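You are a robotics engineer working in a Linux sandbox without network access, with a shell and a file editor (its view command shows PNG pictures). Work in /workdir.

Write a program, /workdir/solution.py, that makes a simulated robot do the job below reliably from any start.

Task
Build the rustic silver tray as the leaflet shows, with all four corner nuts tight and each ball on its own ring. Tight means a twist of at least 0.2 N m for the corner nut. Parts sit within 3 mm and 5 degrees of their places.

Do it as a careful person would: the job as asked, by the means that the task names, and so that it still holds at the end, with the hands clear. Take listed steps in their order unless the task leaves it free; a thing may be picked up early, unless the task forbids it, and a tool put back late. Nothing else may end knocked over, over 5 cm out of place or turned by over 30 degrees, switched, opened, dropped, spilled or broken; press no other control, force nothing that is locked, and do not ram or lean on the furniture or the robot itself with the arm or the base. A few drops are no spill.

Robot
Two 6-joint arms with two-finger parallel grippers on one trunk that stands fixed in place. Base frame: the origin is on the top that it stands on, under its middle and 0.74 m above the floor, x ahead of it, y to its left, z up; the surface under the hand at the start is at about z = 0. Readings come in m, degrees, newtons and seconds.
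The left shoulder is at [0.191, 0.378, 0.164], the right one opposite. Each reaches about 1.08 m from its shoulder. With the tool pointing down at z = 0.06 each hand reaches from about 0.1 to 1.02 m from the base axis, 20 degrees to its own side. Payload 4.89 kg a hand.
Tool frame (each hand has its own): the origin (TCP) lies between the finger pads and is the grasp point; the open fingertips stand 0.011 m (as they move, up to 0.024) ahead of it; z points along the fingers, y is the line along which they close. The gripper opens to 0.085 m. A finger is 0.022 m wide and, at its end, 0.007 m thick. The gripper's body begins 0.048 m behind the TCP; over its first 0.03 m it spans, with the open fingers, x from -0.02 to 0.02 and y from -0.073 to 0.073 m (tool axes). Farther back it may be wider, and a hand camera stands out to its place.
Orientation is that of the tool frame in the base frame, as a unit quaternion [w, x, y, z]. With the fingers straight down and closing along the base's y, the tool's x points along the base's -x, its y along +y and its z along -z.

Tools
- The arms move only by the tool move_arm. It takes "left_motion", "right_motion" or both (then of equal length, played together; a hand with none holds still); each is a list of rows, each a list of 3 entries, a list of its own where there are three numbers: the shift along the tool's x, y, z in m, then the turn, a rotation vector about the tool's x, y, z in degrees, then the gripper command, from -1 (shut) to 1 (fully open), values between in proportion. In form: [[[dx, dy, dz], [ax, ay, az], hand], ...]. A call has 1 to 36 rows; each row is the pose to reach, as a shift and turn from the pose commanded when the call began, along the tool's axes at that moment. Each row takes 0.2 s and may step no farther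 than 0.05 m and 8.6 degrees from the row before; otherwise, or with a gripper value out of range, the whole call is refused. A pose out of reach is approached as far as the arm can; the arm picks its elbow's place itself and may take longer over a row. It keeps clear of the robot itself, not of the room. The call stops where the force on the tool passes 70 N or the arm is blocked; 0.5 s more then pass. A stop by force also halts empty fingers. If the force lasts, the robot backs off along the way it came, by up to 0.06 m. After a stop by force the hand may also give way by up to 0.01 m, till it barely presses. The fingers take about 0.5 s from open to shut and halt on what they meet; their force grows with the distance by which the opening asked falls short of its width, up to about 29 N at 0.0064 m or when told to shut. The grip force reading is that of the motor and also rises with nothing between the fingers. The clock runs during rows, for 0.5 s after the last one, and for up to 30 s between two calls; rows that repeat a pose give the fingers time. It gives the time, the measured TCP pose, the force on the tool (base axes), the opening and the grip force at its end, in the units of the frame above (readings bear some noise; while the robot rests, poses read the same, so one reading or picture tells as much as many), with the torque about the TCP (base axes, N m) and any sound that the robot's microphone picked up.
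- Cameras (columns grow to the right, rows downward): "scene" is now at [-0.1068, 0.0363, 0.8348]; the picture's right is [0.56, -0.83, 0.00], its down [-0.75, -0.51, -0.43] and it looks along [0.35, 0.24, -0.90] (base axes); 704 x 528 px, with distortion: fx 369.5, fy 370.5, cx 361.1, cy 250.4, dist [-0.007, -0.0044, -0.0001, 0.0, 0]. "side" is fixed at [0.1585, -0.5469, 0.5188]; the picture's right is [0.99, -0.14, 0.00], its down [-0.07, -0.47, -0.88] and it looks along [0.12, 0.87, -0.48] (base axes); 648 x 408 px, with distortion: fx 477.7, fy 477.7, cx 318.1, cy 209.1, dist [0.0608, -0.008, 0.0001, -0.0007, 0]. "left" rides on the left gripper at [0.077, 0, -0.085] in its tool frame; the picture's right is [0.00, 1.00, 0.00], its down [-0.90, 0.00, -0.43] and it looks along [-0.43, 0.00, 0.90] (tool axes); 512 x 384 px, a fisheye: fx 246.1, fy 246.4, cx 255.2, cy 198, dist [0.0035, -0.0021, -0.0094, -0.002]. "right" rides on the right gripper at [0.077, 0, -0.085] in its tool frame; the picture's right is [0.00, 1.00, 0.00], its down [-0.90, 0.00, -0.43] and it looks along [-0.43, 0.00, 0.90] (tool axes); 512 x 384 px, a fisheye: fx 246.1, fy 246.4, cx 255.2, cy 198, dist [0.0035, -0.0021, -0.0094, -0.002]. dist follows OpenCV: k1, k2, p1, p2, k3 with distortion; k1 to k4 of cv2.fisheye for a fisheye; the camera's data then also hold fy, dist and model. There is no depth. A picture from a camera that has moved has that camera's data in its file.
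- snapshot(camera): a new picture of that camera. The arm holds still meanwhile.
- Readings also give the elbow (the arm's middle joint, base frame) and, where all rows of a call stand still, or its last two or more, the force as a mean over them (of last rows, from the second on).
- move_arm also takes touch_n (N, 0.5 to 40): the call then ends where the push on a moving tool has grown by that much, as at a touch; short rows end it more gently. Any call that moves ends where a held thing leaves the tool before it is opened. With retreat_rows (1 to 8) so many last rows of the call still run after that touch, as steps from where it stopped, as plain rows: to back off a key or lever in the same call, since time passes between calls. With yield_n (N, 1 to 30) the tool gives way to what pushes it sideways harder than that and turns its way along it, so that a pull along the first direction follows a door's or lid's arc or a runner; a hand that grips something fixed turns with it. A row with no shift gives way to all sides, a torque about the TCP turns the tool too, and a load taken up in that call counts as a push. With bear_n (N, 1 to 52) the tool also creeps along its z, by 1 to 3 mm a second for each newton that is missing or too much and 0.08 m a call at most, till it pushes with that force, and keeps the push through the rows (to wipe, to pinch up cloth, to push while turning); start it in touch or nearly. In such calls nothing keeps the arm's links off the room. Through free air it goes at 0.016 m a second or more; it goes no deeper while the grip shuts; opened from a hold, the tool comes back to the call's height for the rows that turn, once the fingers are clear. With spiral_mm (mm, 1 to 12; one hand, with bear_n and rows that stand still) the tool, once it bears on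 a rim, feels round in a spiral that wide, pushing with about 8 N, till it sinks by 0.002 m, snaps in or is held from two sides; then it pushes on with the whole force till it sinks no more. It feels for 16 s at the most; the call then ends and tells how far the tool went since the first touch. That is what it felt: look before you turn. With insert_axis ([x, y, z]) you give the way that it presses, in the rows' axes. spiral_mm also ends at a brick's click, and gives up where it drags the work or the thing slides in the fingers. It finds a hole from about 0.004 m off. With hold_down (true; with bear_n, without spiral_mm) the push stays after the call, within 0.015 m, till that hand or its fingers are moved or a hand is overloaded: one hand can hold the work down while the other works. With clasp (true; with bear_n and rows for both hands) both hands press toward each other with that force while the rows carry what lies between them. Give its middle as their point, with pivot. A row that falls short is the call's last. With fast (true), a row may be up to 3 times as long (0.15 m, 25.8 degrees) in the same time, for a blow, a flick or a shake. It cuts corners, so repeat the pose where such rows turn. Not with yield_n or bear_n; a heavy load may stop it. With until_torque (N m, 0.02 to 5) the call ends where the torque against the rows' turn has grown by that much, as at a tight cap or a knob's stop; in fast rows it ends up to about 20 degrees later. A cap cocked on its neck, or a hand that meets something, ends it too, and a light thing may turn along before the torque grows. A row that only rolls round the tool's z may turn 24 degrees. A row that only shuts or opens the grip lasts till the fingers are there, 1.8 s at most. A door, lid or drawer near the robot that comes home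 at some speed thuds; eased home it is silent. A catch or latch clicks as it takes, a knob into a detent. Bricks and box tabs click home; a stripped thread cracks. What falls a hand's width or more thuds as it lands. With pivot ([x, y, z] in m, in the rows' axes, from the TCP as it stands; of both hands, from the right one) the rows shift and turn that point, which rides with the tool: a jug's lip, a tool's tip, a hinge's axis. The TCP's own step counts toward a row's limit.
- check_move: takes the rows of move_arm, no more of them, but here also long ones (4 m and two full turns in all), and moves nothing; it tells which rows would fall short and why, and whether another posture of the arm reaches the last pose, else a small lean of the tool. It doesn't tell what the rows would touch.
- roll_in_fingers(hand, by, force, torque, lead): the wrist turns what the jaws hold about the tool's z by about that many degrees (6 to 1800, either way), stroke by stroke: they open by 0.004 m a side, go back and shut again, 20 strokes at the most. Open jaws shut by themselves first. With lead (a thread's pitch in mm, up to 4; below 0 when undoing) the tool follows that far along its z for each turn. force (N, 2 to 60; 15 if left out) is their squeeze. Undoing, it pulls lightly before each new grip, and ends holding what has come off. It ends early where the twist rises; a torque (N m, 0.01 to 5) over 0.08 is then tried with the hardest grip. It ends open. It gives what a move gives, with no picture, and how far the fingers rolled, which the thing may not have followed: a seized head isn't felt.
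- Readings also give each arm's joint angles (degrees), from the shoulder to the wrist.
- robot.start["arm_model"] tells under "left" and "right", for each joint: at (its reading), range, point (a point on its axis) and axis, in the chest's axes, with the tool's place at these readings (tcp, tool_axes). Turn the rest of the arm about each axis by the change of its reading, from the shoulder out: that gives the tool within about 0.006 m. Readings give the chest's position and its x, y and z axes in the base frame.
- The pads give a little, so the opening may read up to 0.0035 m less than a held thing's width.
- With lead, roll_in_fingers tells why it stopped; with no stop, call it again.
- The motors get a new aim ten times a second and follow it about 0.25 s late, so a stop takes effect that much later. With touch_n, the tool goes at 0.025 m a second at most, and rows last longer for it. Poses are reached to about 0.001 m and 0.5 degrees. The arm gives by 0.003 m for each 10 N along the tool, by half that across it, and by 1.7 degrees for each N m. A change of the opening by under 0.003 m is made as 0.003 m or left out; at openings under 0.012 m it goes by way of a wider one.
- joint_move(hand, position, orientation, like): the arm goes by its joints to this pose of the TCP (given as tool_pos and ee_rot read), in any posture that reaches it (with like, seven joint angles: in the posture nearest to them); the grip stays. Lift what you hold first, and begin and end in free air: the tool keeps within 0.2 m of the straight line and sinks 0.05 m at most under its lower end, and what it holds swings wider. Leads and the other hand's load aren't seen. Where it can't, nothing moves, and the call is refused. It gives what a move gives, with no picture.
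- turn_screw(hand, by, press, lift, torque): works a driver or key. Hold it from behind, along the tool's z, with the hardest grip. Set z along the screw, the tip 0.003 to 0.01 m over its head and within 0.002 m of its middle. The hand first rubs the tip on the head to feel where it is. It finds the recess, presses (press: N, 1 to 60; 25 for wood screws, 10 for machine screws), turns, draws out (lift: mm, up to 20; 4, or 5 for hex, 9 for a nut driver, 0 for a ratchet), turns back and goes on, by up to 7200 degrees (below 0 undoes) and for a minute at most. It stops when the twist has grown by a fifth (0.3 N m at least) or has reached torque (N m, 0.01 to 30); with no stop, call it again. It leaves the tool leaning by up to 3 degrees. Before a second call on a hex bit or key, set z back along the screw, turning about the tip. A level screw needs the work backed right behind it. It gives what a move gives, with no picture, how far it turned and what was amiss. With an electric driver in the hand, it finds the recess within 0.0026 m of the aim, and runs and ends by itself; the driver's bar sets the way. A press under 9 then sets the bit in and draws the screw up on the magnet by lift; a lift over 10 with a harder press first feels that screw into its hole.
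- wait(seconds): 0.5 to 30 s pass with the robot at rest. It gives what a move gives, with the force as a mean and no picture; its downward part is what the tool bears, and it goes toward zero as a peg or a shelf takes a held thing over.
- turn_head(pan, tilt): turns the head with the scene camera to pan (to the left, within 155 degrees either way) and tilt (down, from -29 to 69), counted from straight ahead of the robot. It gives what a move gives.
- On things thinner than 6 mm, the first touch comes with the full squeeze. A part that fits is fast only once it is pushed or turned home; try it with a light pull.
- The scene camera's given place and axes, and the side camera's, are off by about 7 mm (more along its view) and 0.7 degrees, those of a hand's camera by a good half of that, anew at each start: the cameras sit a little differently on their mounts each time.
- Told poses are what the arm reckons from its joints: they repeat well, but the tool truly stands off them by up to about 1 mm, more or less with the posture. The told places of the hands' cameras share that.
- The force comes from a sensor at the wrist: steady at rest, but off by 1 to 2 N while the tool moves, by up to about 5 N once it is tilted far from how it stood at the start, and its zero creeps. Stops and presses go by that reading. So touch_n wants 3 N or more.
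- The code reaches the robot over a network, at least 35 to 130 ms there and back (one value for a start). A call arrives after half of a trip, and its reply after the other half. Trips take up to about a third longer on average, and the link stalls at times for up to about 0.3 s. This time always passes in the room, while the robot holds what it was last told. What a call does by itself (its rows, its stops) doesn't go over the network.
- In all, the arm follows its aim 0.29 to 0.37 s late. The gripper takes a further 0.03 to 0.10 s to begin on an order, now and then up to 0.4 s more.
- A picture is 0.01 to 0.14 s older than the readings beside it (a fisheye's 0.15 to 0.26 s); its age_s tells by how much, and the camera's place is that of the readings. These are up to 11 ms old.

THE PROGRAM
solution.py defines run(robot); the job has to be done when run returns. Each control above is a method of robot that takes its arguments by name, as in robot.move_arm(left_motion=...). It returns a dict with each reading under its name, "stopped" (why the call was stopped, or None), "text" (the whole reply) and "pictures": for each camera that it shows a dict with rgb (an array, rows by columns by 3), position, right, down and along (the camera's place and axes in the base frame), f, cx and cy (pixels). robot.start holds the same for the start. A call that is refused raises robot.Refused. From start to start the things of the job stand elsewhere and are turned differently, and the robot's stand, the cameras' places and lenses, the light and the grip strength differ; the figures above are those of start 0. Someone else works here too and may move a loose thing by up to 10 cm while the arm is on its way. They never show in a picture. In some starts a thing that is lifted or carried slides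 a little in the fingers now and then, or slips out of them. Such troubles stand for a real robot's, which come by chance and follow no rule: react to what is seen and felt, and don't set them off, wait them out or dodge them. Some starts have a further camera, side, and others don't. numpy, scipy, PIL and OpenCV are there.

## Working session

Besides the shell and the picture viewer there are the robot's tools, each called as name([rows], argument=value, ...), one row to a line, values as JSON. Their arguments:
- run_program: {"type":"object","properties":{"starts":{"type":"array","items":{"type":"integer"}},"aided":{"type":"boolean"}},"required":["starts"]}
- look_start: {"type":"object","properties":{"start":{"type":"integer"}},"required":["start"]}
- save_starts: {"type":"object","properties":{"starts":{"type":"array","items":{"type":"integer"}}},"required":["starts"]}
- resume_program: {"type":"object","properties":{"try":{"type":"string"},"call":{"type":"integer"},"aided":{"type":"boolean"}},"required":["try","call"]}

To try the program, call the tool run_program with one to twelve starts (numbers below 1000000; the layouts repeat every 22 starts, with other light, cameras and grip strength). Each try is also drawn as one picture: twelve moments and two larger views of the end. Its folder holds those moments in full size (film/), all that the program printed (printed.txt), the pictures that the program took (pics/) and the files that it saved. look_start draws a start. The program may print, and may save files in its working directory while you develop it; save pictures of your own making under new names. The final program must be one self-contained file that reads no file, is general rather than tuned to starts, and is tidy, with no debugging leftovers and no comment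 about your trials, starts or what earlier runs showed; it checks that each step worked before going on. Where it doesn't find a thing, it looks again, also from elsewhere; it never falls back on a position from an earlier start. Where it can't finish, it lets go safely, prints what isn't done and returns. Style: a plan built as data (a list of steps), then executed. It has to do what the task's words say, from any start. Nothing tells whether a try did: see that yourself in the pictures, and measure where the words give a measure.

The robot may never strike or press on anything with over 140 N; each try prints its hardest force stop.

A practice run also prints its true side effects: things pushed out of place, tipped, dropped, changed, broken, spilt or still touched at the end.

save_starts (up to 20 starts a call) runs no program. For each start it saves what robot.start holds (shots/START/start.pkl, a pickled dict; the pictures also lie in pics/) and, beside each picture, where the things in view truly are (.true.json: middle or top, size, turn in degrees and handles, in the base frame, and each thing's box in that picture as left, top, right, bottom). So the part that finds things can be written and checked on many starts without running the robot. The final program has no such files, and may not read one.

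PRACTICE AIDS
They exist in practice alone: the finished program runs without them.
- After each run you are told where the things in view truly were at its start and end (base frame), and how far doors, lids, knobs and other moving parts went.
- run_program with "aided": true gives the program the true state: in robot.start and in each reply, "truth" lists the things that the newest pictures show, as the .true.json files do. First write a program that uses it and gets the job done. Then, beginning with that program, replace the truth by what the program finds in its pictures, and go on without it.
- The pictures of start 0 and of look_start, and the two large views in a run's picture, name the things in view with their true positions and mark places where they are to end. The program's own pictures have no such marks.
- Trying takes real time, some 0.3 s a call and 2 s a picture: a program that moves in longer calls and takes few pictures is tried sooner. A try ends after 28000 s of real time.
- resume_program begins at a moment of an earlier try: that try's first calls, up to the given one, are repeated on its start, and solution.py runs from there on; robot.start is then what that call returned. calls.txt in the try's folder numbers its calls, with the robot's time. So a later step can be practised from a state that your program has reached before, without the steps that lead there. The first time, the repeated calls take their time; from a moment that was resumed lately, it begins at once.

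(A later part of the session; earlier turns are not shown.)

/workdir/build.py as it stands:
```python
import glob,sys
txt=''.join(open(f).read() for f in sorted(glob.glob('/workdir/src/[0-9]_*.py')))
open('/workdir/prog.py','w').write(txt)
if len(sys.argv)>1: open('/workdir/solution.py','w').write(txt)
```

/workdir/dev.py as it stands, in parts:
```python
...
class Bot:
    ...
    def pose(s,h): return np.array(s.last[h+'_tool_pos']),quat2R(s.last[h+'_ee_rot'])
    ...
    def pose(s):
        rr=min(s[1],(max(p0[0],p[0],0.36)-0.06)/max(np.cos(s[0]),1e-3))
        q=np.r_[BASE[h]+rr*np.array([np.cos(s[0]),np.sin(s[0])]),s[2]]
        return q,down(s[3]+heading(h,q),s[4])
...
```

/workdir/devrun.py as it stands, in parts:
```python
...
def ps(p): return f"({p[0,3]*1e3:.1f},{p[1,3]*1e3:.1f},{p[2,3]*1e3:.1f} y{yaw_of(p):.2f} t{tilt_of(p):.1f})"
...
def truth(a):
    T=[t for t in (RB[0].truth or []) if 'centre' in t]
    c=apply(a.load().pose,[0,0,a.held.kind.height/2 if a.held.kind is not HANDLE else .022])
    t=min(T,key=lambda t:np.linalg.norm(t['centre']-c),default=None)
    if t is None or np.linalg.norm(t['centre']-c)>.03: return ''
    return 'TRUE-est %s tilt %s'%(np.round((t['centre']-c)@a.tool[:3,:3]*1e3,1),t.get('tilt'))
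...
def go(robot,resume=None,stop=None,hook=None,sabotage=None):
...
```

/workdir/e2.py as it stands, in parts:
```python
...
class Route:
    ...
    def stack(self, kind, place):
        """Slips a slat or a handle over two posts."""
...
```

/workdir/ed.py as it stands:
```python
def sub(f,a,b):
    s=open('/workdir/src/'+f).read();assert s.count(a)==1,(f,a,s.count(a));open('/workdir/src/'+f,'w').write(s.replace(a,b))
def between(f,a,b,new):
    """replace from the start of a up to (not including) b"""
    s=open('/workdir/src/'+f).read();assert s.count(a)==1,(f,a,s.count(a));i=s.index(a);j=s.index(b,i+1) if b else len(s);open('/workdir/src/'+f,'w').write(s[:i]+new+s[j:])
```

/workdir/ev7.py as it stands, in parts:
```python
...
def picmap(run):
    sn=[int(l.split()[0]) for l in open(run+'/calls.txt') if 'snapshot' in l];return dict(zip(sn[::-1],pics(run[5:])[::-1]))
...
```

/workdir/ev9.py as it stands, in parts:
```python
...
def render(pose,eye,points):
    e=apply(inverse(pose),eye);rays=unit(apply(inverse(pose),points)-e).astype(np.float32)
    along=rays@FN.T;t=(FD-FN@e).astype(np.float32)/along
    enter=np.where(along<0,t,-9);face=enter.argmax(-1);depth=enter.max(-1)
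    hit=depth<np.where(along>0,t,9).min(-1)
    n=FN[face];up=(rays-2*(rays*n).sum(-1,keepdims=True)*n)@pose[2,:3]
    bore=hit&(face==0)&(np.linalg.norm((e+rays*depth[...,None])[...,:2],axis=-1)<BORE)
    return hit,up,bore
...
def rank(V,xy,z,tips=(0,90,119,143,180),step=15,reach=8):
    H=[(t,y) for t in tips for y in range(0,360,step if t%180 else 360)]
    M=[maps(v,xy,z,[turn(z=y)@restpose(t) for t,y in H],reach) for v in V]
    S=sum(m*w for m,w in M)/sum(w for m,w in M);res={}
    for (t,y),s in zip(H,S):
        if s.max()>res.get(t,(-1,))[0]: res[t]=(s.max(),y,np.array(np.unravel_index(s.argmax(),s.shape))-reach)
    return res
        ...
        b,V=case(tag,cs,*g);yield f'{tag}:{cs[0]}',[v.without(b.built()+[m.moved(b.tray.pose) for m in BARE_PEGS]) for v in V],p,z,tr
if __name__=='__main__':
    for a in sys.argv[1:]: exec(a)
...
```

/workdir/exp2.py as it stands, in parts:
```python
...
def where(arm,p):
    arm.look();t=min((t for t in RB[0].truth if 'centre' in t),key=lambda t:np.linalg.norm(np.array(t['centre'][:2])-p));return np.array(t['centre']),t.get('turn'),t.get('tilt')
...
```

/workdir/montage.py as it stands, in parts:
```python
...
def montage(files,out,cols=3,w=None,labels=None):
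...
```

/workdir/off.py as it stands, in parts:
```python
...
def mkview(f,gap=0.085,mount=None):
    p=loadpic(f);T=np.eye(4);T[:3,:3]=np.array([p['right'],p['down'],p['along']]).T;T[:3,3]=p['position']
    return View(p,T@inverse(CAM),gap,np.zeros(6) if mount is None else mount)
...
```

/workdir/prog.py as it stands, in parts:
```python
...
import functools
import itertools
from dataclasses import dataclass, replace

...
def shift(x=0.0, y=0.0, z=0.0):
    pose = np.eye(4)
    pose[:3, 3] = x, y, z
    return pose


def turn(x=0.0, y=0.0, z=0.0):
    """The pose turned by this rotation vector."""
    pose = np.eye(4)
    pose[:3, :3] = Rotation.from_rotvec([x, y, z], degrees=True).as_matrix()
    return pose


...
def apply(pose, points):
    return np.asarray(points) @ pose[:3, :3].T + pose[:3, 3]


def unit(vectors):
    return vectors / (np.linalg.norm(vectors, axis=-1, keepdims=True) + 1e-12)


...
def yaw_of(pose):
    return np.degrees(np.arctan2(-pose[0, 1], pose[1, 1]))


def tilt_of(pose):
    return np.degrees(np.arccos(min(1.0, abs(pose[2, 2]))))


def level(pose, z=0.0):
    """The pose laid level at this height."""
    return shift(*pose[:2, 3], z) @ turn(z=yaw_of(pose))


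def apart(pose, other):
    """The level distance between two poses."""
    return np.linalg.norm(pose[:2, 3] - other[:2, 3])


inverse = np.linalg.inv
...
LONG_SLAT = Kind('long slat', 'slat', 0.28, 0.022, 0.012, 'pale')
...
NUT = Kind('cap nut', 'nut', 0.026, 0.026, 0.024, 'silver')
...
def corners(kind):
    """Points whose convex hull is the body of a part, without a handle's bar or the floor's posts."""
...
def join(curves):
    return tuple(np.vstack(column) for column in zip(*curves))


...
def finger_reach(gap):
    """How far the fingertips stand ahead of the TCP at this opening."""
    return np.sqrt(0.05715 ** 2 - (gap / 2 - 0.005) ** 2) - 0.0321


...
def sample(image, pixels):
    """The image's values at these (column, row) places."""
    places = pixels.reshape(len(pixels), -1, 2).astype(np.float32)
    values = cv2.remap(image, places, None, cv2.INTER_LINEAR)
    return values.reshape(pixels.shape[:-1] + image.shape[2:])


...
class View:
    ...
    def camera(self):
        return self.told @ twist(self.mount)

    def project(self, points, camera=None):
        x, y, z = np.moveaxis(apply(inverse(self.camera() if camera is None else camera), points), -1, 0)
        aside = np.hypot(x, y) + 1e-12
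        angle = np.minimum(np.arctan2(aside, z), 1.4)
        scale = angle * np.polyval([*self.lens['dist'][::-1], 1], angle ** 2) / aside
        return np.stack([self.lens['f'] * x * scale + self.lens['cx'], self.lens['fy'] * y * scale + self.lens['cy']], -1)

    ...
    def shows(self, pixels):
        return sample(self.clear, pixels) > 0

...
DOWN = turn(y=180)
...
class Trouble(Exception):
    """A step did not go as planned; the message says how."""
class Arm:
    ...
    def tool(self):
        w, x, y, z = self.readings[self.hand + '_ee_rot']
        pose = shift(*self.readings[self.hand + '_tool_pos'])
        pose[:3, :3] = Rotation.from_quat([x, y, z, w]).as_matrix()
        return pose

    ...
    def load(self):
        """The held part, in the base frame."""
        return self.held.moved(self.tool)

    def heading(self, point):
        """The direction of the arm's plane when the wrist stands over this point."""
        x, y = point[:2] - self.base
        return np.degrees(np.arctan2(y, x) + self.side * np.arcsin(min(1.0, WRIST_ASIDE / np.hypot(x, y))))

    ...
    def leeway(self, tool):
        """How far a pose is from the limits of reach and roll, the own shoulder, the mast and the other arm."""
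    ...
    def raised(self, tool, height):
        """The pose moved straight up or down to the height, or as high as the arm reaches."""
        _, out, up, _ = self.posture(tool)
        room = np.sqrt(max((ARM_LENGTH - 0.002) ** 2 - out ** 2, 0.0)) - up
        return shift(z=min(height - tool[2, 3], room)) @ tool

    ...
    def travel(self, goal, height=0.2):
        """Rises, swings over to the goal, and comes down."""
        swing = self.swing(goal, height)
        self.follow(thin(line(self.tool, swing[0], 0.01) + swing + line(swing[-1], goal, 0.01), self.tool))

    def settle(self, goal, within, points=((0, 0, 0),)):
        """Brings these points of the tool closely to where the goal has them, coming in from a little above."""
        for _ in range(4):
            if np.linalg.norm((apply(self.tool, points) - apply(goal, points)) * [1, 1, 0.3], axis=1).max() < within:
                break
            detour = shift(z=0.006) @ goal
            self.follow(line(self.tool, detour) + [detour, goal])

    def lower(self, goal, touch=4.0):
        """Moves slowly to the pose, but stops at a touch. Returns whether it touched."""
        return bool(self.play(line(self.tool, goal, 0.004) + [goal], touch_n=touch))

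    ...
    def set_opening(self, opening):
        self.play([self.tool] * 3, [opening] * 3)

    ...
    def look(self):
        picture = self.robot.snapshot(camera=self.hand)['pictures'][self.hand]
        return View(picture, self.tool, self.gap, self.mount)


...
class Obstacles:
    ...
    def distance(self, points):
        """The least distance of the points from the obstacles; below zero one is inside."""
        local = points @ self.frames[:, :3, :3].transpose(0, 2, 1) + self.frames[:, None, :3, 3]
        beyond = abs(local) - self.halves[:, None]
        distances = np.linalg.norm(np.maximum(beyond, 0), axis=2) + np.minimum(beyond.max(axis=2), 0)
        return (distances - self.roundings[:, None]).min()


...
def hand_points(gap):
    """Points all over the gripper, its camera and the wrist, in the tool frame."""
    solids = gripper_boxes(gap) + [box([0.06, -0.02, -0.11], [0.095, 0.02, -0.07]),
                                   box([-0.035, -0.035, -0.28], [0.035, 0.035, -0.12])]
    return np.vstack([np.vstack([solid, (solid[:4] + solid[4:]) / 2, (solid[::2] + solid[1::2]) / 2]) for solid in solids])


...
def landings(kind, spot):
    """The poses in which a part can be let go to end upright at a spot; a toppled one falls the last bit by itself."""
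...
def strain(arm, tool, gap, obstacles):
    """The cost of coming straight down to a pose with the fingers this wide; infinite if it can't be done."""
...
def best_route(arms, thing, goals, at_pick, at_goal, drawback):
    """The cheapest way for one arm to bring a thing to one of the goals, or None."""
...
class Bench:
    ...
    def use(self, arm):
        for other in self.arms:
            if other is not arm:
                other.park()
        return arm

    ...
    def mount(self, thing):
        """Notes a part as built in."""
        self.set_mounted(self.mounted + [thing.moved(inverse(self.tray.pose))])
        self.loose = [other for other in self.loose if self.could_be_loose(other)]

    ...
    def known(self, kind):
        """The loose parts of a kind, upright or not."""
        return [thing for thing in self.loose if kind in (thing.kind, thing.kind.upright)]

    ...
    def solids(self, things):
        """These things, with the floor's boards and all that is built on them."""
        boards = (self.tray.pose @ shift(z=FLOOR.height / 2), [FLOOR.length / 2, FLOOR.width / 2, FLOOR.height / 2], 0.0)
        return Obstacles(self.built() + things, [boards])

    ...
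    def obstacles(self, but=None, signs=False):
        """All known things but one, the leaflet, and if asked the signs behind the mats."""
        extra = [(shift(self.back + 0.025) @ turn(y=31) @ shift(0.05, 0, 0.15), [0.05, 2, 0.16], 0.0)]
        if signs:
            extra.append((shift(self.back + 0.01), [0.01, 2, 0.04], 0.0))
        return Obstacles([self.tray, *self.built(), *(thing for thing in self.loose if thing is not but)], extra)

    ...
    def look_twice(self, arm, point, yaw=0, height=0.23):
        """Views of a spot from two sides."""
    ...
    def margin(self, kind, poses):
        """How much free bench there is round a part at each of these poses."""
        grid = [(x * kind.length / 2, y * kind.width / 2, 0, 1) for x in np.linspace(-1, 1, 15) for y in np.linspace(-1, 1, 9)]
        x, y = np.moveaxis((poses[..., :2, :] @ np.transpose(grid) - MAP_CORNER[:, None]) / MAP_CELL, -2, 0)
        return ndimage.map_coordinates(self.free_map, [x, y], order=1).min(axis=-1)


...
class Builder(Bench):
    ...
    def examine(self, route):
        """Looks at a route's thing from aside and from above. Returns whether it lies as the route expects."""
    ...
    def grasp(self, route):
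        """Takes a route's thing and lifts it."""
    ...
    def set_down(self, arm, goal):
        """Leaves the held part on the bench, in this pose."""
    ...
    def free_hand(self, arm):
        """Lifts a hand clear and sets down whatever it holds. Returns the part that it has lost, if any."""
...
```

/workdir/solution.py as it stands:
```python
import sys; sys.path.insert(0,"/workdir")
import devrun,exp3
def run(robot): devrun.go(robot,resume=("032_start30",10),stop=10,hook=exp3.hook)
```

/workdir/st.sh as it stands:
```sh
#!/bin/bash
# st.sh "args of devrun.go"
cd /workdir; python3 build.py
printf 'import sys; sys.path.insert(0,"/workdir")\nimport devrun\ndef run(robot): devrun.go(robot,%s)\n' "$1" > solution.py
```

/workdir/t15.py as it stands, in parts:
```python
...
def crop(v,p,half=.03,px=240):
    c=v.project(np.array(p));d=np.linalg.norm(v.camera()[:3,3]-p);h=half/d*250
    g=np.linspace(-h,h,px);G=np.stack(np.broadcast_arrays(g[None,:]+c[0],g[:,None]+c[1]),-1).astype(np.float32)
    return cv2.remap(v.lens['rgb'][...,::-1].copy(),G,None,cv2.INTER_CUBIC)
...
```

View /workdir/v/m1.png

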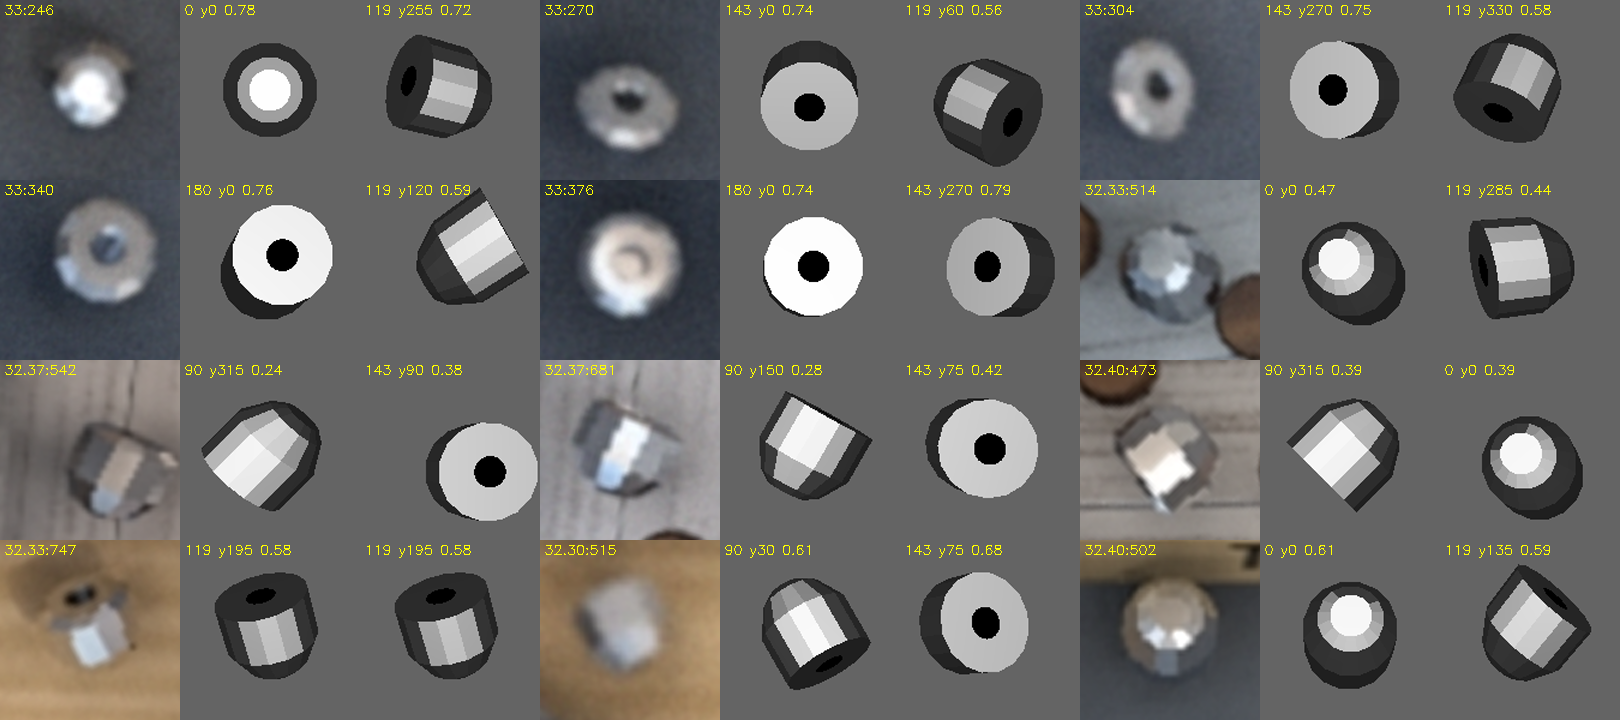

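```bash
cd /workdir && cat > exp4.py <<'E'
import devrun,pickle
from devrun import *
REC=[]
def restpose(tip):
    p=turn(y=tip)@shift(z=-.011);return shift(z=-apply(p,corners(NUT))[:,2].min())@p
def shots(b,arm,spot,tag,tip):
    p=spot[:2,3];V=b.look_twice(arm,p,0);REC.append((tag,tip,'far',[v.call for v in V],spot,arm.mount.copy()))
    V=[];h=arm.heading(p)+np.random.default_rng(len(REC)).uniform(-25,25)
    for yaw in (-135,-45,45,135):
        t=shift(*p,spot[2,3]+.055)@turn(z=h+yaw)@DOWN@shift(.015)
        if arm.leeway(t)>0: arm.travel(t,.07 if V else .15);V.append(arm.look())
    REC.append((tag,tip,'near',[v.call for v in V],spot,arm.mount.copy()))
    arm.go(arm.raised(arm.tool,.15))
def tipit(b,arm,spot,a,c):
    ob=b.obstacles(signs=True);N0,N1=spot@restpose(a),spot@restpose(c);opts=[]
    for face in (0,180):
        for lean in range(-34,60,3):
            ctr=(N0@shift(z=.010))[:3,3]
            t=shift(*ctr)@turn(z=yaw_of(spot)+face)@turn(x=180)@turn(y=lean)@shift(z=.004-finger_reach(.026))
            t1=N1@inverse(N0)@t
            opts.append((strain(arm,t,.04,ob)+strain(arm,t1,.034,ob)+.02*max(tilt_of(t),tilt_of(t1))+(0 if min(apply(q,hand_points(.04))[:,2].min() for q in (t,t1))>spot[2,3]-.001 else 99),t,t1))
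    cost,t,t1=min(opts,key=lambda o:o[0]);print(a,c,'cost %.1f leans %.0f %.0f'%(cost,tilt_of(t),tilt_of(t1)),end=' ')
    if cost>50: raise Trouble('no way')
    arm.opening=.042;arm.travel(shift(z=.035)@t,.13);arm.settle(shift(z=.032)@t,.0007);arm.lower(t);arm.set_opening(0.0);print('gap',arm.gap)
    if abs(arm.gap-.026)>.004: raise Trouble('missed')
    held=inverse(arm.tool)@N0
    arm.go(shift(z=.03)@arm.tool);t1=N1@inverse(held);arm.go(shift(z=.02)@t1);arm.lower(shift(z=-.006)@t1);arm.set_opening(.036);arm.go(arm.tool@shift(z=-.04));arm.go(arm.raised(arm.tool,.15))
def hook(b):
    arm=b.use(b.arms[1]);nuts=sorted(b.known(NUT),key=lambda t:-t.pose[0,3])
    mat=[level(t.pose,.008) for t in b.vacated if t.kind is LONG_SLAT];mat=sorted(mat,key=lambda s:s[1,3])[1]
    wood=min((s for s in [shift(x,y) for x in np.arange(.25,.45,.02) for y in np.arange(-.5,.5,.02)] if b.margin(NUT,s)>.04 and b.solids([]).distance(s[None,:3,3])>.15 ),key=lambda s:abs(apart(s,shift(*arm.base))-.5))
    for tag,nut,spot in zip(('mat','wood'),nuts,(mat,wood)):
      try:
        arm=b.use(min(b.arms,key=lambda a:apart(nut.pose,shift(*a.base))))
        spot=shift(*spot[:3,3])@turn(z=arm.heading(spot[:2,3])+70);print(tag,ps(spot))
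        ob=b.obstacles(nut,signs=True);r=best_route([arm],nut,landings(NUT,spot),ob,ob,lambda a,t:0)
        b.examine(r);b.grasp(r);b.set_down(arm,r.goal);b.loose.pop()
        arm=b.use(min(b.arms,key=lambda a:abs(apart(spot,shift(*a.base))-.5)))
        shots(b,arm,spot,tag,0);seq=[0,90,119,180,143,90,35]
        for a,c in zip(seq,seq[1:]): tipit(b,arm,spot,a,c);shots(b,arm,spot,tag,c)
      except Trouble as e: print(tag,e);b.free_hand(arm)
    pickle.dump(REC,open('rec.pkl','wb'))
E
./st.sh 'resume=("032_start30",10),stop=10,hook=__import__("exp4").hook'; cat solution.py
```

```text
import sys; sys.path.insert(0,"/workdir")
import devrun
def run(robot): devrun.go(robot,resume=("032_start30",10),stop=10,hook=__import__("exp4").hook)
```

resume_program(try="032_start30", call=244, aided=true)

```text
start 30: the program ran to its end; ended at 963 s after 199 calls; force stops 0; side effects: none; picture: runs/034_start30/film.png
truly, at the start (base frame, m): plank floor middle [0.311, -0.226, 0.035], turned -163.0 degrees; long slat middle [0.368, -0.024, 0.014], turned 1.0 degrees; long slat middle [0.367, 0.022, 0.014], turned 1.0 degrees; long slat middle [0.366, 0.068, 0.014], turned 1.0 degrees; long slat middle [0.365, 0.114, 0.014], turned 1.0 degrees; short slat middle [0.349, 0.16, 0.014], turned 1.0 degrees; short slat middle [0.349, 0.206, 0.014], turned 1.0 degrees; tray handle middle [0.353, -0.418, 0.03], turned 0.0 degrees; tray handle middle [0.353, -0.468, 0.03], turned 0.0 degrees; ball ring middle [0.227, -0.559, 0.016], turned -90.0 degrees; white plastered ball middle [0.258, -0.643, 0.033], turned -90.0 degrees; ball ring middle [0.489, -0.472, 0.016], turned 83.0 degrees; large silver ball middle [0.331, -0.643, 0.039], turned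 -90.0 degrees; ball ring middle [0.422, -0.579, 0.016], turned -90.0 degrees; small silver ball middle [0.404, -0.643, 0.029], turned -90.0 degrees; ball ring middle [0.495, -0.579, 0.016], turned -90.0 degrees
truly, at the end (base frame, m): plank floor middle [0.363, -0.213, 0.035], turned 141.0 degrees; long slat middle [0.315, -0.272, 0.018], turned 141.0 degrees; long slat middle [0.316, -0.272, 0.042], turned 141.0 degrees; long slat middle [0.41, -0.155, 0.018], turned 141.0 degrees; long slat middle [0.41, -0.155, 0.042], turned 141.0 degrees; short slat middle [0.266, -0.134, 0.03], turned 51.0 degrees; short slat middle [0.46, -0.292, 0.03], turned -129.0 degrees; tray handle middle [0.266, -0.135, 0.07], turned 51.0 degrees; tray handle middle [0.46, -0.292, 0.07], turned -129.0 degrees; ball ring middle [0.227, -0.559, 0.016], turned -90.0 degrees; white plastered ball middle [0.258, -0.643, 0.033], turned -90.0 degrees; ball ring middle [0.489, -0.472, 0.016], turned 83.0 degrees; large silver ball middle [0.331, -0.643, 0.039], turned -90.0 degrees; ball ring middle [0.422, -0.579, 0.016], turned -90.0 degrees; small silver ball middle [0.404, -0.643, 0.029], turned -90.0 degrees; ball ring middle [0.495, -0.579, 0.016], turned -90.0 degrees
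mat (367.2,22.0,8.0 y110.78 t0.0)
0 90 cost 1.2 leans 47 43 gap 0.0268
90 119 cost 0.3 leans 14 15 gap 0.0272
119 180 cost 0.7 leans 29 32 gap 0.0288
180 143 cost 0.4 leans 19 18 gap 0.0264
143 90 cost 0.6 leans 28 25 gap 0.0268
90 35 cost 0.6 leans 28 27 gap 0.0268
wood (250.0,300.0,0.0 y134.85 t0.0)
0 90 cost inf leans 34 56 wood no way
real 176
```

```bash
cd /workdir && cat > t17.py <<'E'
from t15 import *
run=sys.argv[1];R=pickle.load(open(run+'/rec.pkl','rb'));pm=picmap(run)
ims=[];lab=[];n=0
for tag,tip,what,cs,spot,m in R:
    for c in cs: ims.append(crop(mkview(pm[c],.085,m.copy()),spot[:3,3]+[0,0,.013],.032,200));lab.append(f'{tag} {tip} {c}')
    if what=='near':
        while len(ims)%6: ims.append(ims[0]*0);lab.append('')
montage(ims,'v/m1.png',6,200,lab)
E
python3 t17.py runs/034_start30
```

```text
(no output)
```

View /workdir/v/m1.png

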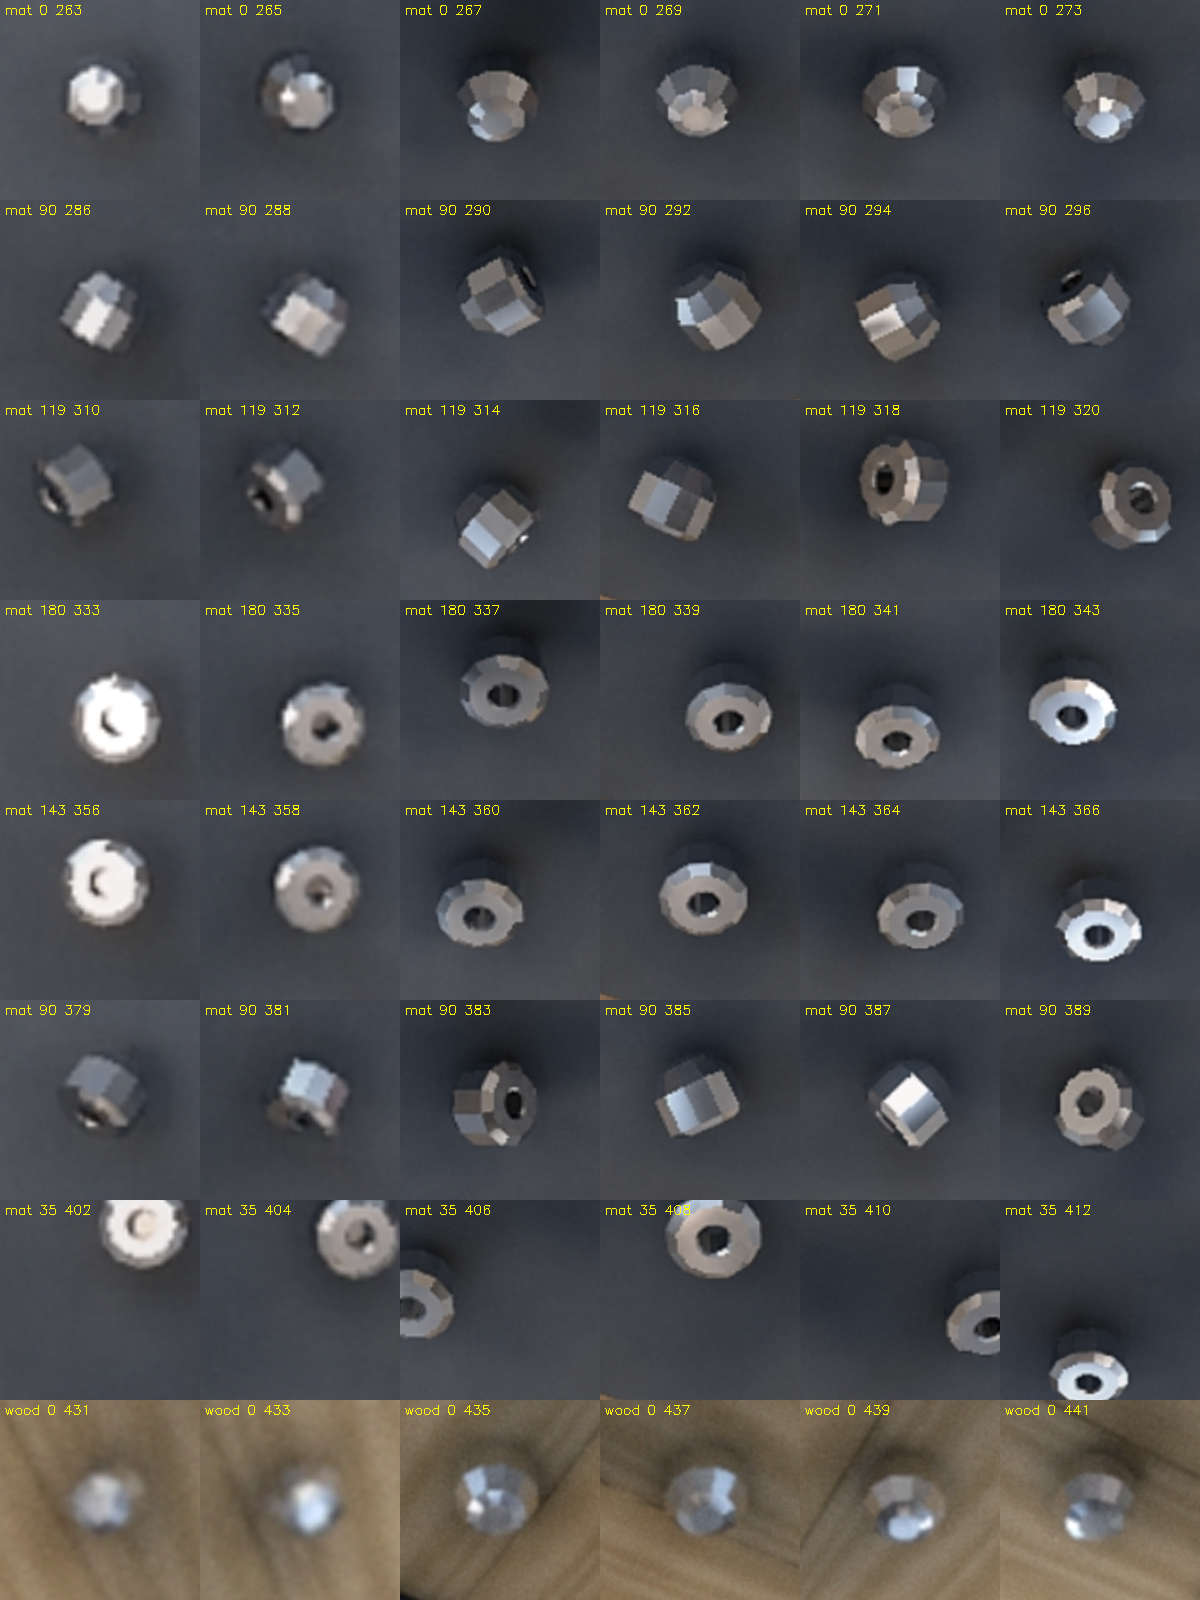

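```bash
cd /workdir && cat > ev10.py <<'E'
from t15 import *
import ev9
CFG=dict(lo=-.1,hi=.3,win=.019,bore=.0043,k=.65,floor=.04,mode=1,sky=.0,cw=1.5)
PROF=[(.0103,0),(.013,.0025),(.013,.014),(.0088,.0215),(.0055,.024)]
def facets():
    prof=np.array([(0,0),*PROF,(0,NUT.height)]);run=unit(np.diff(prof,axis=0));N=[];D=[]
    for (r,z),(a,b) in zip(prof,run):
        for t in np.radians(np.arange(0,360,30 if b else 360)):
            N.append([b*np.cos(t),b*np.sin(t),-a]);D.append(b*r-a*z)
    return np.array(N,np.float32),np.array(D,np.float32)
ev9.FN,ev9.FD=facets();render=ev9.render;restpose=ev9.restpose
def maps(v,xy,z,poses,reach=8):
    R=24;g=np.arange(-R-reach,R+reach+1)*.001
    G=np.stack(np.broadcast_arrays(g[:,None]+xy[0],g+xy[1],z+.013),-1);px=v.project(G)
    sh=v.shows(px).astype(np.float32)[...,None]
    im=sample(v.tones,px)*np.float32([1,CFG['cw'],CFG['cw']])
    im=np.concatenate([im*sh,sh],-1);sq=(im[...,:3]**2).sum(-1)
    eye=v.camera()[:3,3];core=G[reach:-reach,reach:-reach];mid=G[R+reach,R+reach]
    win=(np.linalg.norm(np.cross(core-mid,unit(mid-eye)),axis=-1)<CFG['win']).astype(np.float32)
    F=lambda a,k:cv2.filter2D(a,-1,k.astype(np.float32))[R:-R,R:-R]
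    tot=F(im,win);n=tot[...,3];var=F(sq,win)-(tot[...,:3]**2).sum(-1)/(n+1e-2)
    out=[]
    for p in poses:
        hit,up,bore=render(shift(*xy,z)@p,eye,core);sky=hit&~bore&(up>CFG['lo'])
        if CFG['mode']==0:
            S=[F(im,win*c) for c in (~hit,sky,bore,hit&~sky&~bore)]
            e=sum((s[...,:3]**2).sum(-1)/(s[...,3]+1e-2) for s in S)-(tot[...,:3]**2).sum(-1)/(n+1e-2)
        else:
            S=[F(im,win*c) for c in (~hit,sky,bore,hit&~sky&~bore)];N=[s[...,3:]+1e-2 for s in S];M=[s[...,:3]/k for s,k in zip(S,N)]
            out_,skym,borem,gm=M
            g=out_.copy();g[...,0]=np.clip(gm[...,0],out_[...,0]-.6,out_[...,0]-CFG['sky'])
            skym=skym.copy();skym[...,0]=np.maximum(skym[...,0],g[...,0])
            borem=borem.copy();borem[...,0]=np.minimum(borem[...,0],skym[...,0]-.3)
            e=sum((2*m*s[...,:3]-m*m*k).sum(-1) for m,s,k in zip((out_,skym,borem,g),S,N))-(tot[...,:3]**2).sum(-1)/(n+1e-2)
        out.append(e/(var+n*CFG['floor']**2+1e-3))
    return np.array(out),n/win.sum()
ev9.maps=maps;rank=ev9.rank
def cases(run='runs/034_start30',truth=(0,90,119,180,180,119,180,0)):
    R=pickle.load(open(run+'/rec.pkl','rb'));pm=picmap(run)
    for i,(tag,tip,what,cs,spot,m) in enumerate(R):
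        p=spot[:2,3]+{2:(.003,-.001)}.get(i//2,(0,0))
        if i//2==6: continue
        yield f'{tag}{what}{cs[0]}',[mkview(pm[c],.085,m.copy()) for c in cs],p,spot[2,3],truth[i//2]
def report(C,**k):
    for name,V,p,z,tr in C:
        t0=time.time();r=rank(V,p,z,**k);best=max(r,key=lambda t:r[t][0])
        print(f'{name:12s} true {tr:3d} best {best:3d} y{r[best][1]:3d} {r[best][2]} ',' '.join('%.2f'%r[t][0] for t in r),'' if best==tr else '  <<<',flush=True)
if __name__=='__main__':
    for a in sys.argv[1:]: exec(a)
    report(cases())
E
python3 ev10.py "CFG['mode']=0" > o1.txt & python3 ev10.py > o2.txt; wait; paste o1.txt o2.txt | column -t -s$'\t'
```

```text
bash: column: command not found
```

```bash
cd /workdir && cat o1.txt; echo; cat o2.txt
```

```text
matfar263    true   0 best   0 y  0 [-2  1]  0.80 0.66 0.70 0.71 0.58 
matnear267   true   0 best  90 y195 [-3  1]  0.58 0.62 0.57 0.59 0.59   <<<
matfar286    true  90 best 143 y 60 [6 3]  0.72 0.77 0.69 0.79 0.67   <<<
matnear290   true  90 best 180 y  0 [ 4 -1]  0.27 0.55 0.47 0.51 0.56   <<<
matfar310    true 119 best 143 y345 [-7 -2]  0.45 0.45 0.54 0.56 0.40   <<<
matnear314   true 119 best 119 y 60 [-8  0]  0.23 0.34 0.36 0.36 0.32 
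matfar333    true 180 best 180 y  0 [8 1]  0.56 0.70 0.63 0.69 0.78 
matnear337   true 180 best 180 y  0 [8 1]  0.16 0.36 0.29 0.41 0.59 
matfar356    true 180 best 180 y  0 [-3  6]  0.60 0.75 0.67 0.78 0.80 
matnear360   true 180 best 180 y  0 [-3  6]  0.15 0.41 0.31 0.42 0.71 
matfar379    true 119 best 119 y105 [-3  4]  0.59 0.54 0.63 0.54 0.45 
matnear383   true 119 best 119 y105 [0 5]  0.35 0.49 0.55 0.54 0.53 
woodfar431   true   0 best   0 y  0 [-3  0]  0.73 0.65 0.69 0.68 0.62 
woodnear435  true   0 best  90 y285 [-3  0]  0.50 0.51 0.49 0.51 0.47   <<<

matfar263    true   0 best   0 y  0 [-2  1]  0.78 0.66 0.65 0.58 0.28 
matnear267   true   0 best  90 y195 [-3  1]  0.56 0.56 0.46 0.42 0.38   <<<
matfar286    true  90 best  90 y120 [ 4 -1]  0.64 0.74 0.62 0.68 0.47 
matnear290   true  90 best  90 y120 [ 4 -1]  0.27 0.54 0.43 0.46 0.50 
matfar310    true 119 best 119 y 75 [-8  0]  0.40 0.44 0.48 0.38 0.12 
matnear314   true 119 best 119 y 60 [-8  0]  0.20 0.27 0.31 0.28 0.17 
matfar333    true 180 best 180 y  0 [8 1]  0.27 0.52 0.30 0.58 0.72 
matnear337   true 180 best 180 y  0 [8 1]  0.13 0.36 0.24 0.41 0.58 
matfar356    true 180 best 180 y  0 [-3  6]  0.31 0.56 0.33 0.64 0.74 
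matnear360   true 180 best 180 y  0 [-3  6]  0.13 0.41 0.25 0.42 0.71 
matfar379    true 119 best 119 y105 [-3  4]  0.59 0.54 0.62 0.41 0.23 
matnear383   true 119 best 119 y105 [0 5]  0.30 0.41 0.50 0.42 0.38 
woodfar431   true   0 best   0 y  0 [-3  0]  0.66 0.62 0.62 0.48 0.29 
woodnear435  true   0 best   0 y  0 [-3  1]  0.46 0.46 0.38 0.36 0.28 
```

```bash
cd /workdir && python3 - <<'E'
from ed import *
s=open('ev10.py').read()
s=s.replace("""    im=np.concatenate([im*sh,sh],-1);sq""","""    if CFG['sat']:
        d=im-np.median(im[sh[...,0]>0],axis=0) if sh.any() else im;im=(d*CFG['sat']/np.hypot(np.linalg.norm(d,axis=-1,keepdims=True),CFG['sat'])).astype(np.float32)
    im=np.concatenate([im*sh,sh],-1);sq""").replace("cw=1.5)","cw=1.5,sat=.3,bd=.1)").replace("skym[...,0]-.3)","skym[...,0]-CFG['bd'])")
s=s.replace("""    report(cases())""","""    import itertools
    report(itertools.chain(cases(),itertools.islice(ev9.cases(),3,28) if CFG.get('all') else []))""")
open('ev10.py','w').write(s)
E
python3 ev10.py "CFG['all']=1" > o1.txt & python3 ev10.py "CFG['all']=1;CFG['lo']=.1" > o2.txt; wait; paste o1.txt <(cut -c22- o2.txt)
```

```text
matfar263    true   0 best  90 y 15 [-2  1]  0.59 0.63 0.53 0.61 0.43   <<<	 best  90 y150 [-3  1]  0.47 0.59 0.50 0.57 0.51   <<<
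matnear267   true   0 best  90 y225 [-2  0]  0.48 0.53 0.39 0.43 0.41   <<<	 best 180 y  0 [-2  0]  0.22 0.37 0.22 0.34 0.43   <<<
matfar286    true  90 best 143 y 60 [6 3]  0.42 0.64 0.46 0.69 0.55   <<<	 best 143 y300 [ 6 -5]  0.32 0.59 0.39 0.66 0.58   <<<
matnear290   true  90 best 180 y  0 [4 0]  0.24 0.50 0.38 0.44 0.50   <<<	 best 180 y  0 [4 0]  0.24 0.39 0.24 0.39 0.51   <<<
matfar310    true 119 best 143 y 30 [-8  1]  0.33 0.40 0.39 0.45 0.24   <<<	 best 143 y315 [-8 -4]  0.32 0.35 0.39 0.45 0.25   <<<
matnear314   true 119 best 143 y 30 [-8 -1]  0.22 0.27 0.27 0.31 0.21   <<<	 best 143 y 30 [-8  0]  0.15 0.23 0.15 0.27 0.21   <<<
matfar333    true 180 best 180 y  0 [8 1]  0.21 0.32 0.22 0.42 0.56 	 best 180 y  0 [8 1]  0.18 0.28 0.20 0.40 0.45 
matnear337   true 180 best 180 y  0 [8 1]  0.11 0.34 0.23 0.39 0.55 	 best 180 y  0 [8 1]  0.13 0.21 0.14 0.34 0.55 
matfar356    true 180 best 180 y  0 [-3  6]  0.22 0.34 0.22 0.45 0.56 	 best 180 y  0 [-3  5]  0.17 0.30 0.20 0.42 0.45 
matnear360   true 180 best 180 y  0 [-3  6]  0.11 0.35 0.24 0.40 0.63 	 best 180 y  0 [-3  6]  0.16 0.22 0.14 0.34 0.56 
matfar379    true 119 best 119 y120 [-3  4]  0.48 0.51 0.52 0.45 0.33 	 best 143 y105 [-4  8]  0.42 0.49 0.49 0.49 0.31   <<<
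matnear383   true 119 best 180 y  0 [0 2]  0.27 0.41 0.40 0.37 0.41   <<<	 best 180 y  0 [-1  3]  0.20 0.32 0.19 0.30 0.38   <<<
woodfar431   true   0 best  90 y195 [-3  0]  0.46 0.54 0.47 0.51 0.41   <<<	 best  90 y210 [-4  0]  0.36 0.53 0.43 0.51 0.44   <<<
woodnear435  true   0 best  90 y165 [-4  1]  0.37 0.43 0.33 0.32 0.31   <<<	 best 180 y  0 [-3  1]  0.18 0.27 0.18 0.28 0.33   <<<
33:260       true 143 best 180 y  0 [-2 -1]  0.21 0.35 0.23 0.49 0.59   <<<	 best 180 y  0 [-2 -1]  0.16 0.32 0.21 0.47 0.52   <<<
33:270       true 143 best 180 y  0 [-2 -1]  0.17 0.37 0.23 0.54 0.71   <<<	 best 180 y  0 [-2 -1]  0.19 0.36 0.23 0.54 0.59   <<<
33:295       true 143 best 180 y  0 [-1  1]  0.20 0.36 0.23 0.47 0.64   <<<	 best 180 y  0 [-1  1]  0.16 0.31 0.21 0.44 0.47   <<<
33:304       true 143 best 180 y  0 [-1  0]  0.32 0.45 0.35 0.54 0.69   <<<	 best 180 y  0 [-1 -1]  0.25 0.44 0.31 0.52 0.62   <<<
33:332       true 180 best 180 y  0 [-6  1]  0.20 0.32 0.22 0.42 0.51 	 best 143 y 75 [-2  7]  0.18 0.26 0.18 0.41 0.40   <<<
33:340       true 180 best 180 y  0 [-7  1]  0.16 0.41 0.29 0.54 0.56 	 best 180 y  0 [-7  2]  0.20 0.38 0.24 0.49 0.52 
33:368       true 180 best 180 y  0 [0 0]  0.16 0.27 0.19 0.41 0.52 	 best 180 y  0 [0 0]  0.13 0.23 0.18 0.36 0.38 
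33:376       true 180 best 180 y  0 [ 0 -1]  0.22 0.30 0.27 0.46 0.57 	 best 143 y255 [-2 -8]  0.22 0.30 0.23 0.42 0.36   <<<
32.33:500    true   0 best   0 y  0 [-1  1]  0.38 0.26 0.33 0.18 0.09 	 best   0 y  0 [-1  1]  0.40 0.29 0.33 0.23 0.08 
32.33:514    true   0 best   0 y  0 [ 0 -1]  0.43 0.28 0.39 0.19 0.09 	 best   0 y  0 [ 0 -1]  0.45 0.30 0.42 0.19 0.13 
32.37:500    true  90 best 119 y225 [0 0]  0.23 0.30 0.33 0.21 0.10   <<<	 best 119 y135 [-1  1]  0.32 0.32 0.33 0.26 0.09   <<<
32.37:514    true  90 best 119 y270 [0 0]  0.25 0.25 0.33 0.24 0.13   <<<	 best 119 y255 [-1  0]  0.26 0.27 0.34 0.25 0.17   <<<
32.37:542    true  90 best 119 y240 [0 0]  0.17 0.18 0.24 0.20 0.10   <<<	 best 143 y255 [-1 -2]  0.20 0.23 0.24 0.25 0.10   <<<
32.37:677    true  90 best 119 y270 [ 1 -1]  0.27 0.23 0.31 0.13 0.09   <<<	 best 119 y300 [ 1 -1]  0.32 0.23 0.33 0.23 0.08   <<<
32.37:681    true  90 best 119 y210 [ 1 -1]  0.24 0.20 0.27 0.23 0.09   <<<	 best 119 y300 [ 2 -1]  0.27 0.27 0.31 0.29 0.09   <<<
32.40:461    true  90 best 119 y195 [ 0 -2]  0.30 0.31 0.41 0.21 0.18   <<<	 best 119 y120 [ 0 -2]  0.41 0.42 0.46 0.21 0.16   <<<
32.40:473    true  90 best 119 y300 [-1  0]  0.36 0.33 0.39 0.21 0.09   <<<	 best 119 y225 [ 0 -3]  0.38 0.32 0.41 0.24 0.07   <<<
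32.33:701    true 119 best 180 y  0 [-3  5]  0.47 0.52 0.52 0.57 0.60   <<<	 best 143 y120 [-5  6]  0.41 0.50 0.52 0.57 0.48   <<<
32.33:747    true 119 best 119 y180 [0 1]  0.28 0.32 0.36 0.35 0.26 	 best 119 y210 [-2  1]  0.28 0.29 0.32 0.26 0.25 
32.30:515    true  90 best 143 y 75 [1 4]  0.25 0.40 0.32 0.48 0.38   <<<	 best 143 y 45 [3 3]  0.19 0.36 0.26 0.44 0.38   <<<
32.40:371    true   0 best  90 y 60 [-1  2]  0.40 0.54 0.45 0.50 0.47   <<<	 best  90 y120 [-1  2]  0.31 0.52 0.42 0.49 0.51   <<<
32.40:502    true   0 best  90 y150 [-1  1]  0.40 0.52 0.43 0.50 0.51   <<<	 best 180 y  0 [0 1]  0.28 0.52 0.40 0.49 0.53   <<<
32.30:246    true   0 best  90 y180 [-1  0]  0.62 0.68 0.61 0.62 0.47   <<<	 best  90 y180 [-2  0]  0.47 0.67 0.61 0.62 0.55   <<<
32.30:317    true   0 best  90 y180 [-1  1]  0.55 0.67 0.58 0.61 0.46   <<<	 best  90 y 90 [-1  1]  0.40 0.64 0.57 0.61 0.56   <<<
32.37:337    true   0 best 143 y 30 [1 4]  0.47 0.59 0.50 0.60 0.49   <<<	 best 143 y 15 [2 3]  0.35 0.56 0.48 0.58 0.52   <<<
```

```bash
cd /workdir && cat > t16.py <<'E'
from ev10 import *
CFG['sat']=0
ims=[];lab=[];X=[];Y=[]
for name,V,p,z,tr in cases():
    if 'near' not in name or name in('matnear360',): continue
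    r=rank(V,p,z,tips=(tr,),reach=11)[tr];q=np.array(p)+r[2]*.001;pose=shift(*q,z)@turn(z=r[1])@restpose(tr)
    for v in V:
        g=np.linspace(.025,-.025,150);G=np.stack(np.broadcast_arrays(g[:,None]+q[0],g+q[1],z+.013),-1)
        ims.append(top(v,q,z+.013,.025,150));lab.append(name)
        hit,up,bore=render(pose,v.camera()[:3,3],G)
        im=np.where(hit,np.where(bore,0,np.where(up>-.1,150+100*up,80+40*up)),100).astype(np.uint8);ims.append(np.dstack([im]*3));lab.append(f'{tr} y{r[1]} %.2f'%r[0])
        t=sample(v.tones,v.project(G));d=t-np.median(t[~hit],axis=0)
        if 'mat' in name: X+=list(up[hit&~bore]);Y+=list(d[hit&~bore][:,0])
montage(ims,'v/m1.png',8,200,lab)
X,Y=np.array(X),np.array(Y)
for a in np.arange(-1,1,.1):
    k=(X>a)&(X<=a+.1);print('%.1f'%a,k.sum(),np.percentile(Y[k],[10,50,90]) if k.any() else '')
E
python3 t16.py
```

```text
-1.0 1447 [-0.68 -0.37 -0.13]
-0.9 19096 [-0.57 -0.31 -0.06]
-0.8 1998 [-0.49 -0.2   0.26]
-0.7 3357 [-0.37  0.04  0.59]
-0.6 2151 [-0.14  0.37  0.75]
-0.5 3174 [-0.02  0.3   0.73]
-0.4 3655 [-0.21  0.08  0.65]
-0.3 7902 [-0.21  0.29  0.76]
-0.2 12464 [-0.18  0.34  0.74]
-0.1 11364 [0.15 0.57 0.95]
-0.0 9434 [0.12 0.62 0.96]
0.1 3240 [0.18 0.62 1.13]
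0.2 3960 [0.   0.63 1.11]
0.3 3402 [0.23 0.58 0.91]
0.4 2170 [0.36 0.75 1.2 ]
0.5 3204 [0.39 0.69 0.98]
0.6 6416 [0.36 0.68 1.12]
0.7 22612 [0.41 0.78 1.12]
0.8 9193 [0.46 0.73 1.03]
0.9 1108 [0.35 0.52 0.94]
```

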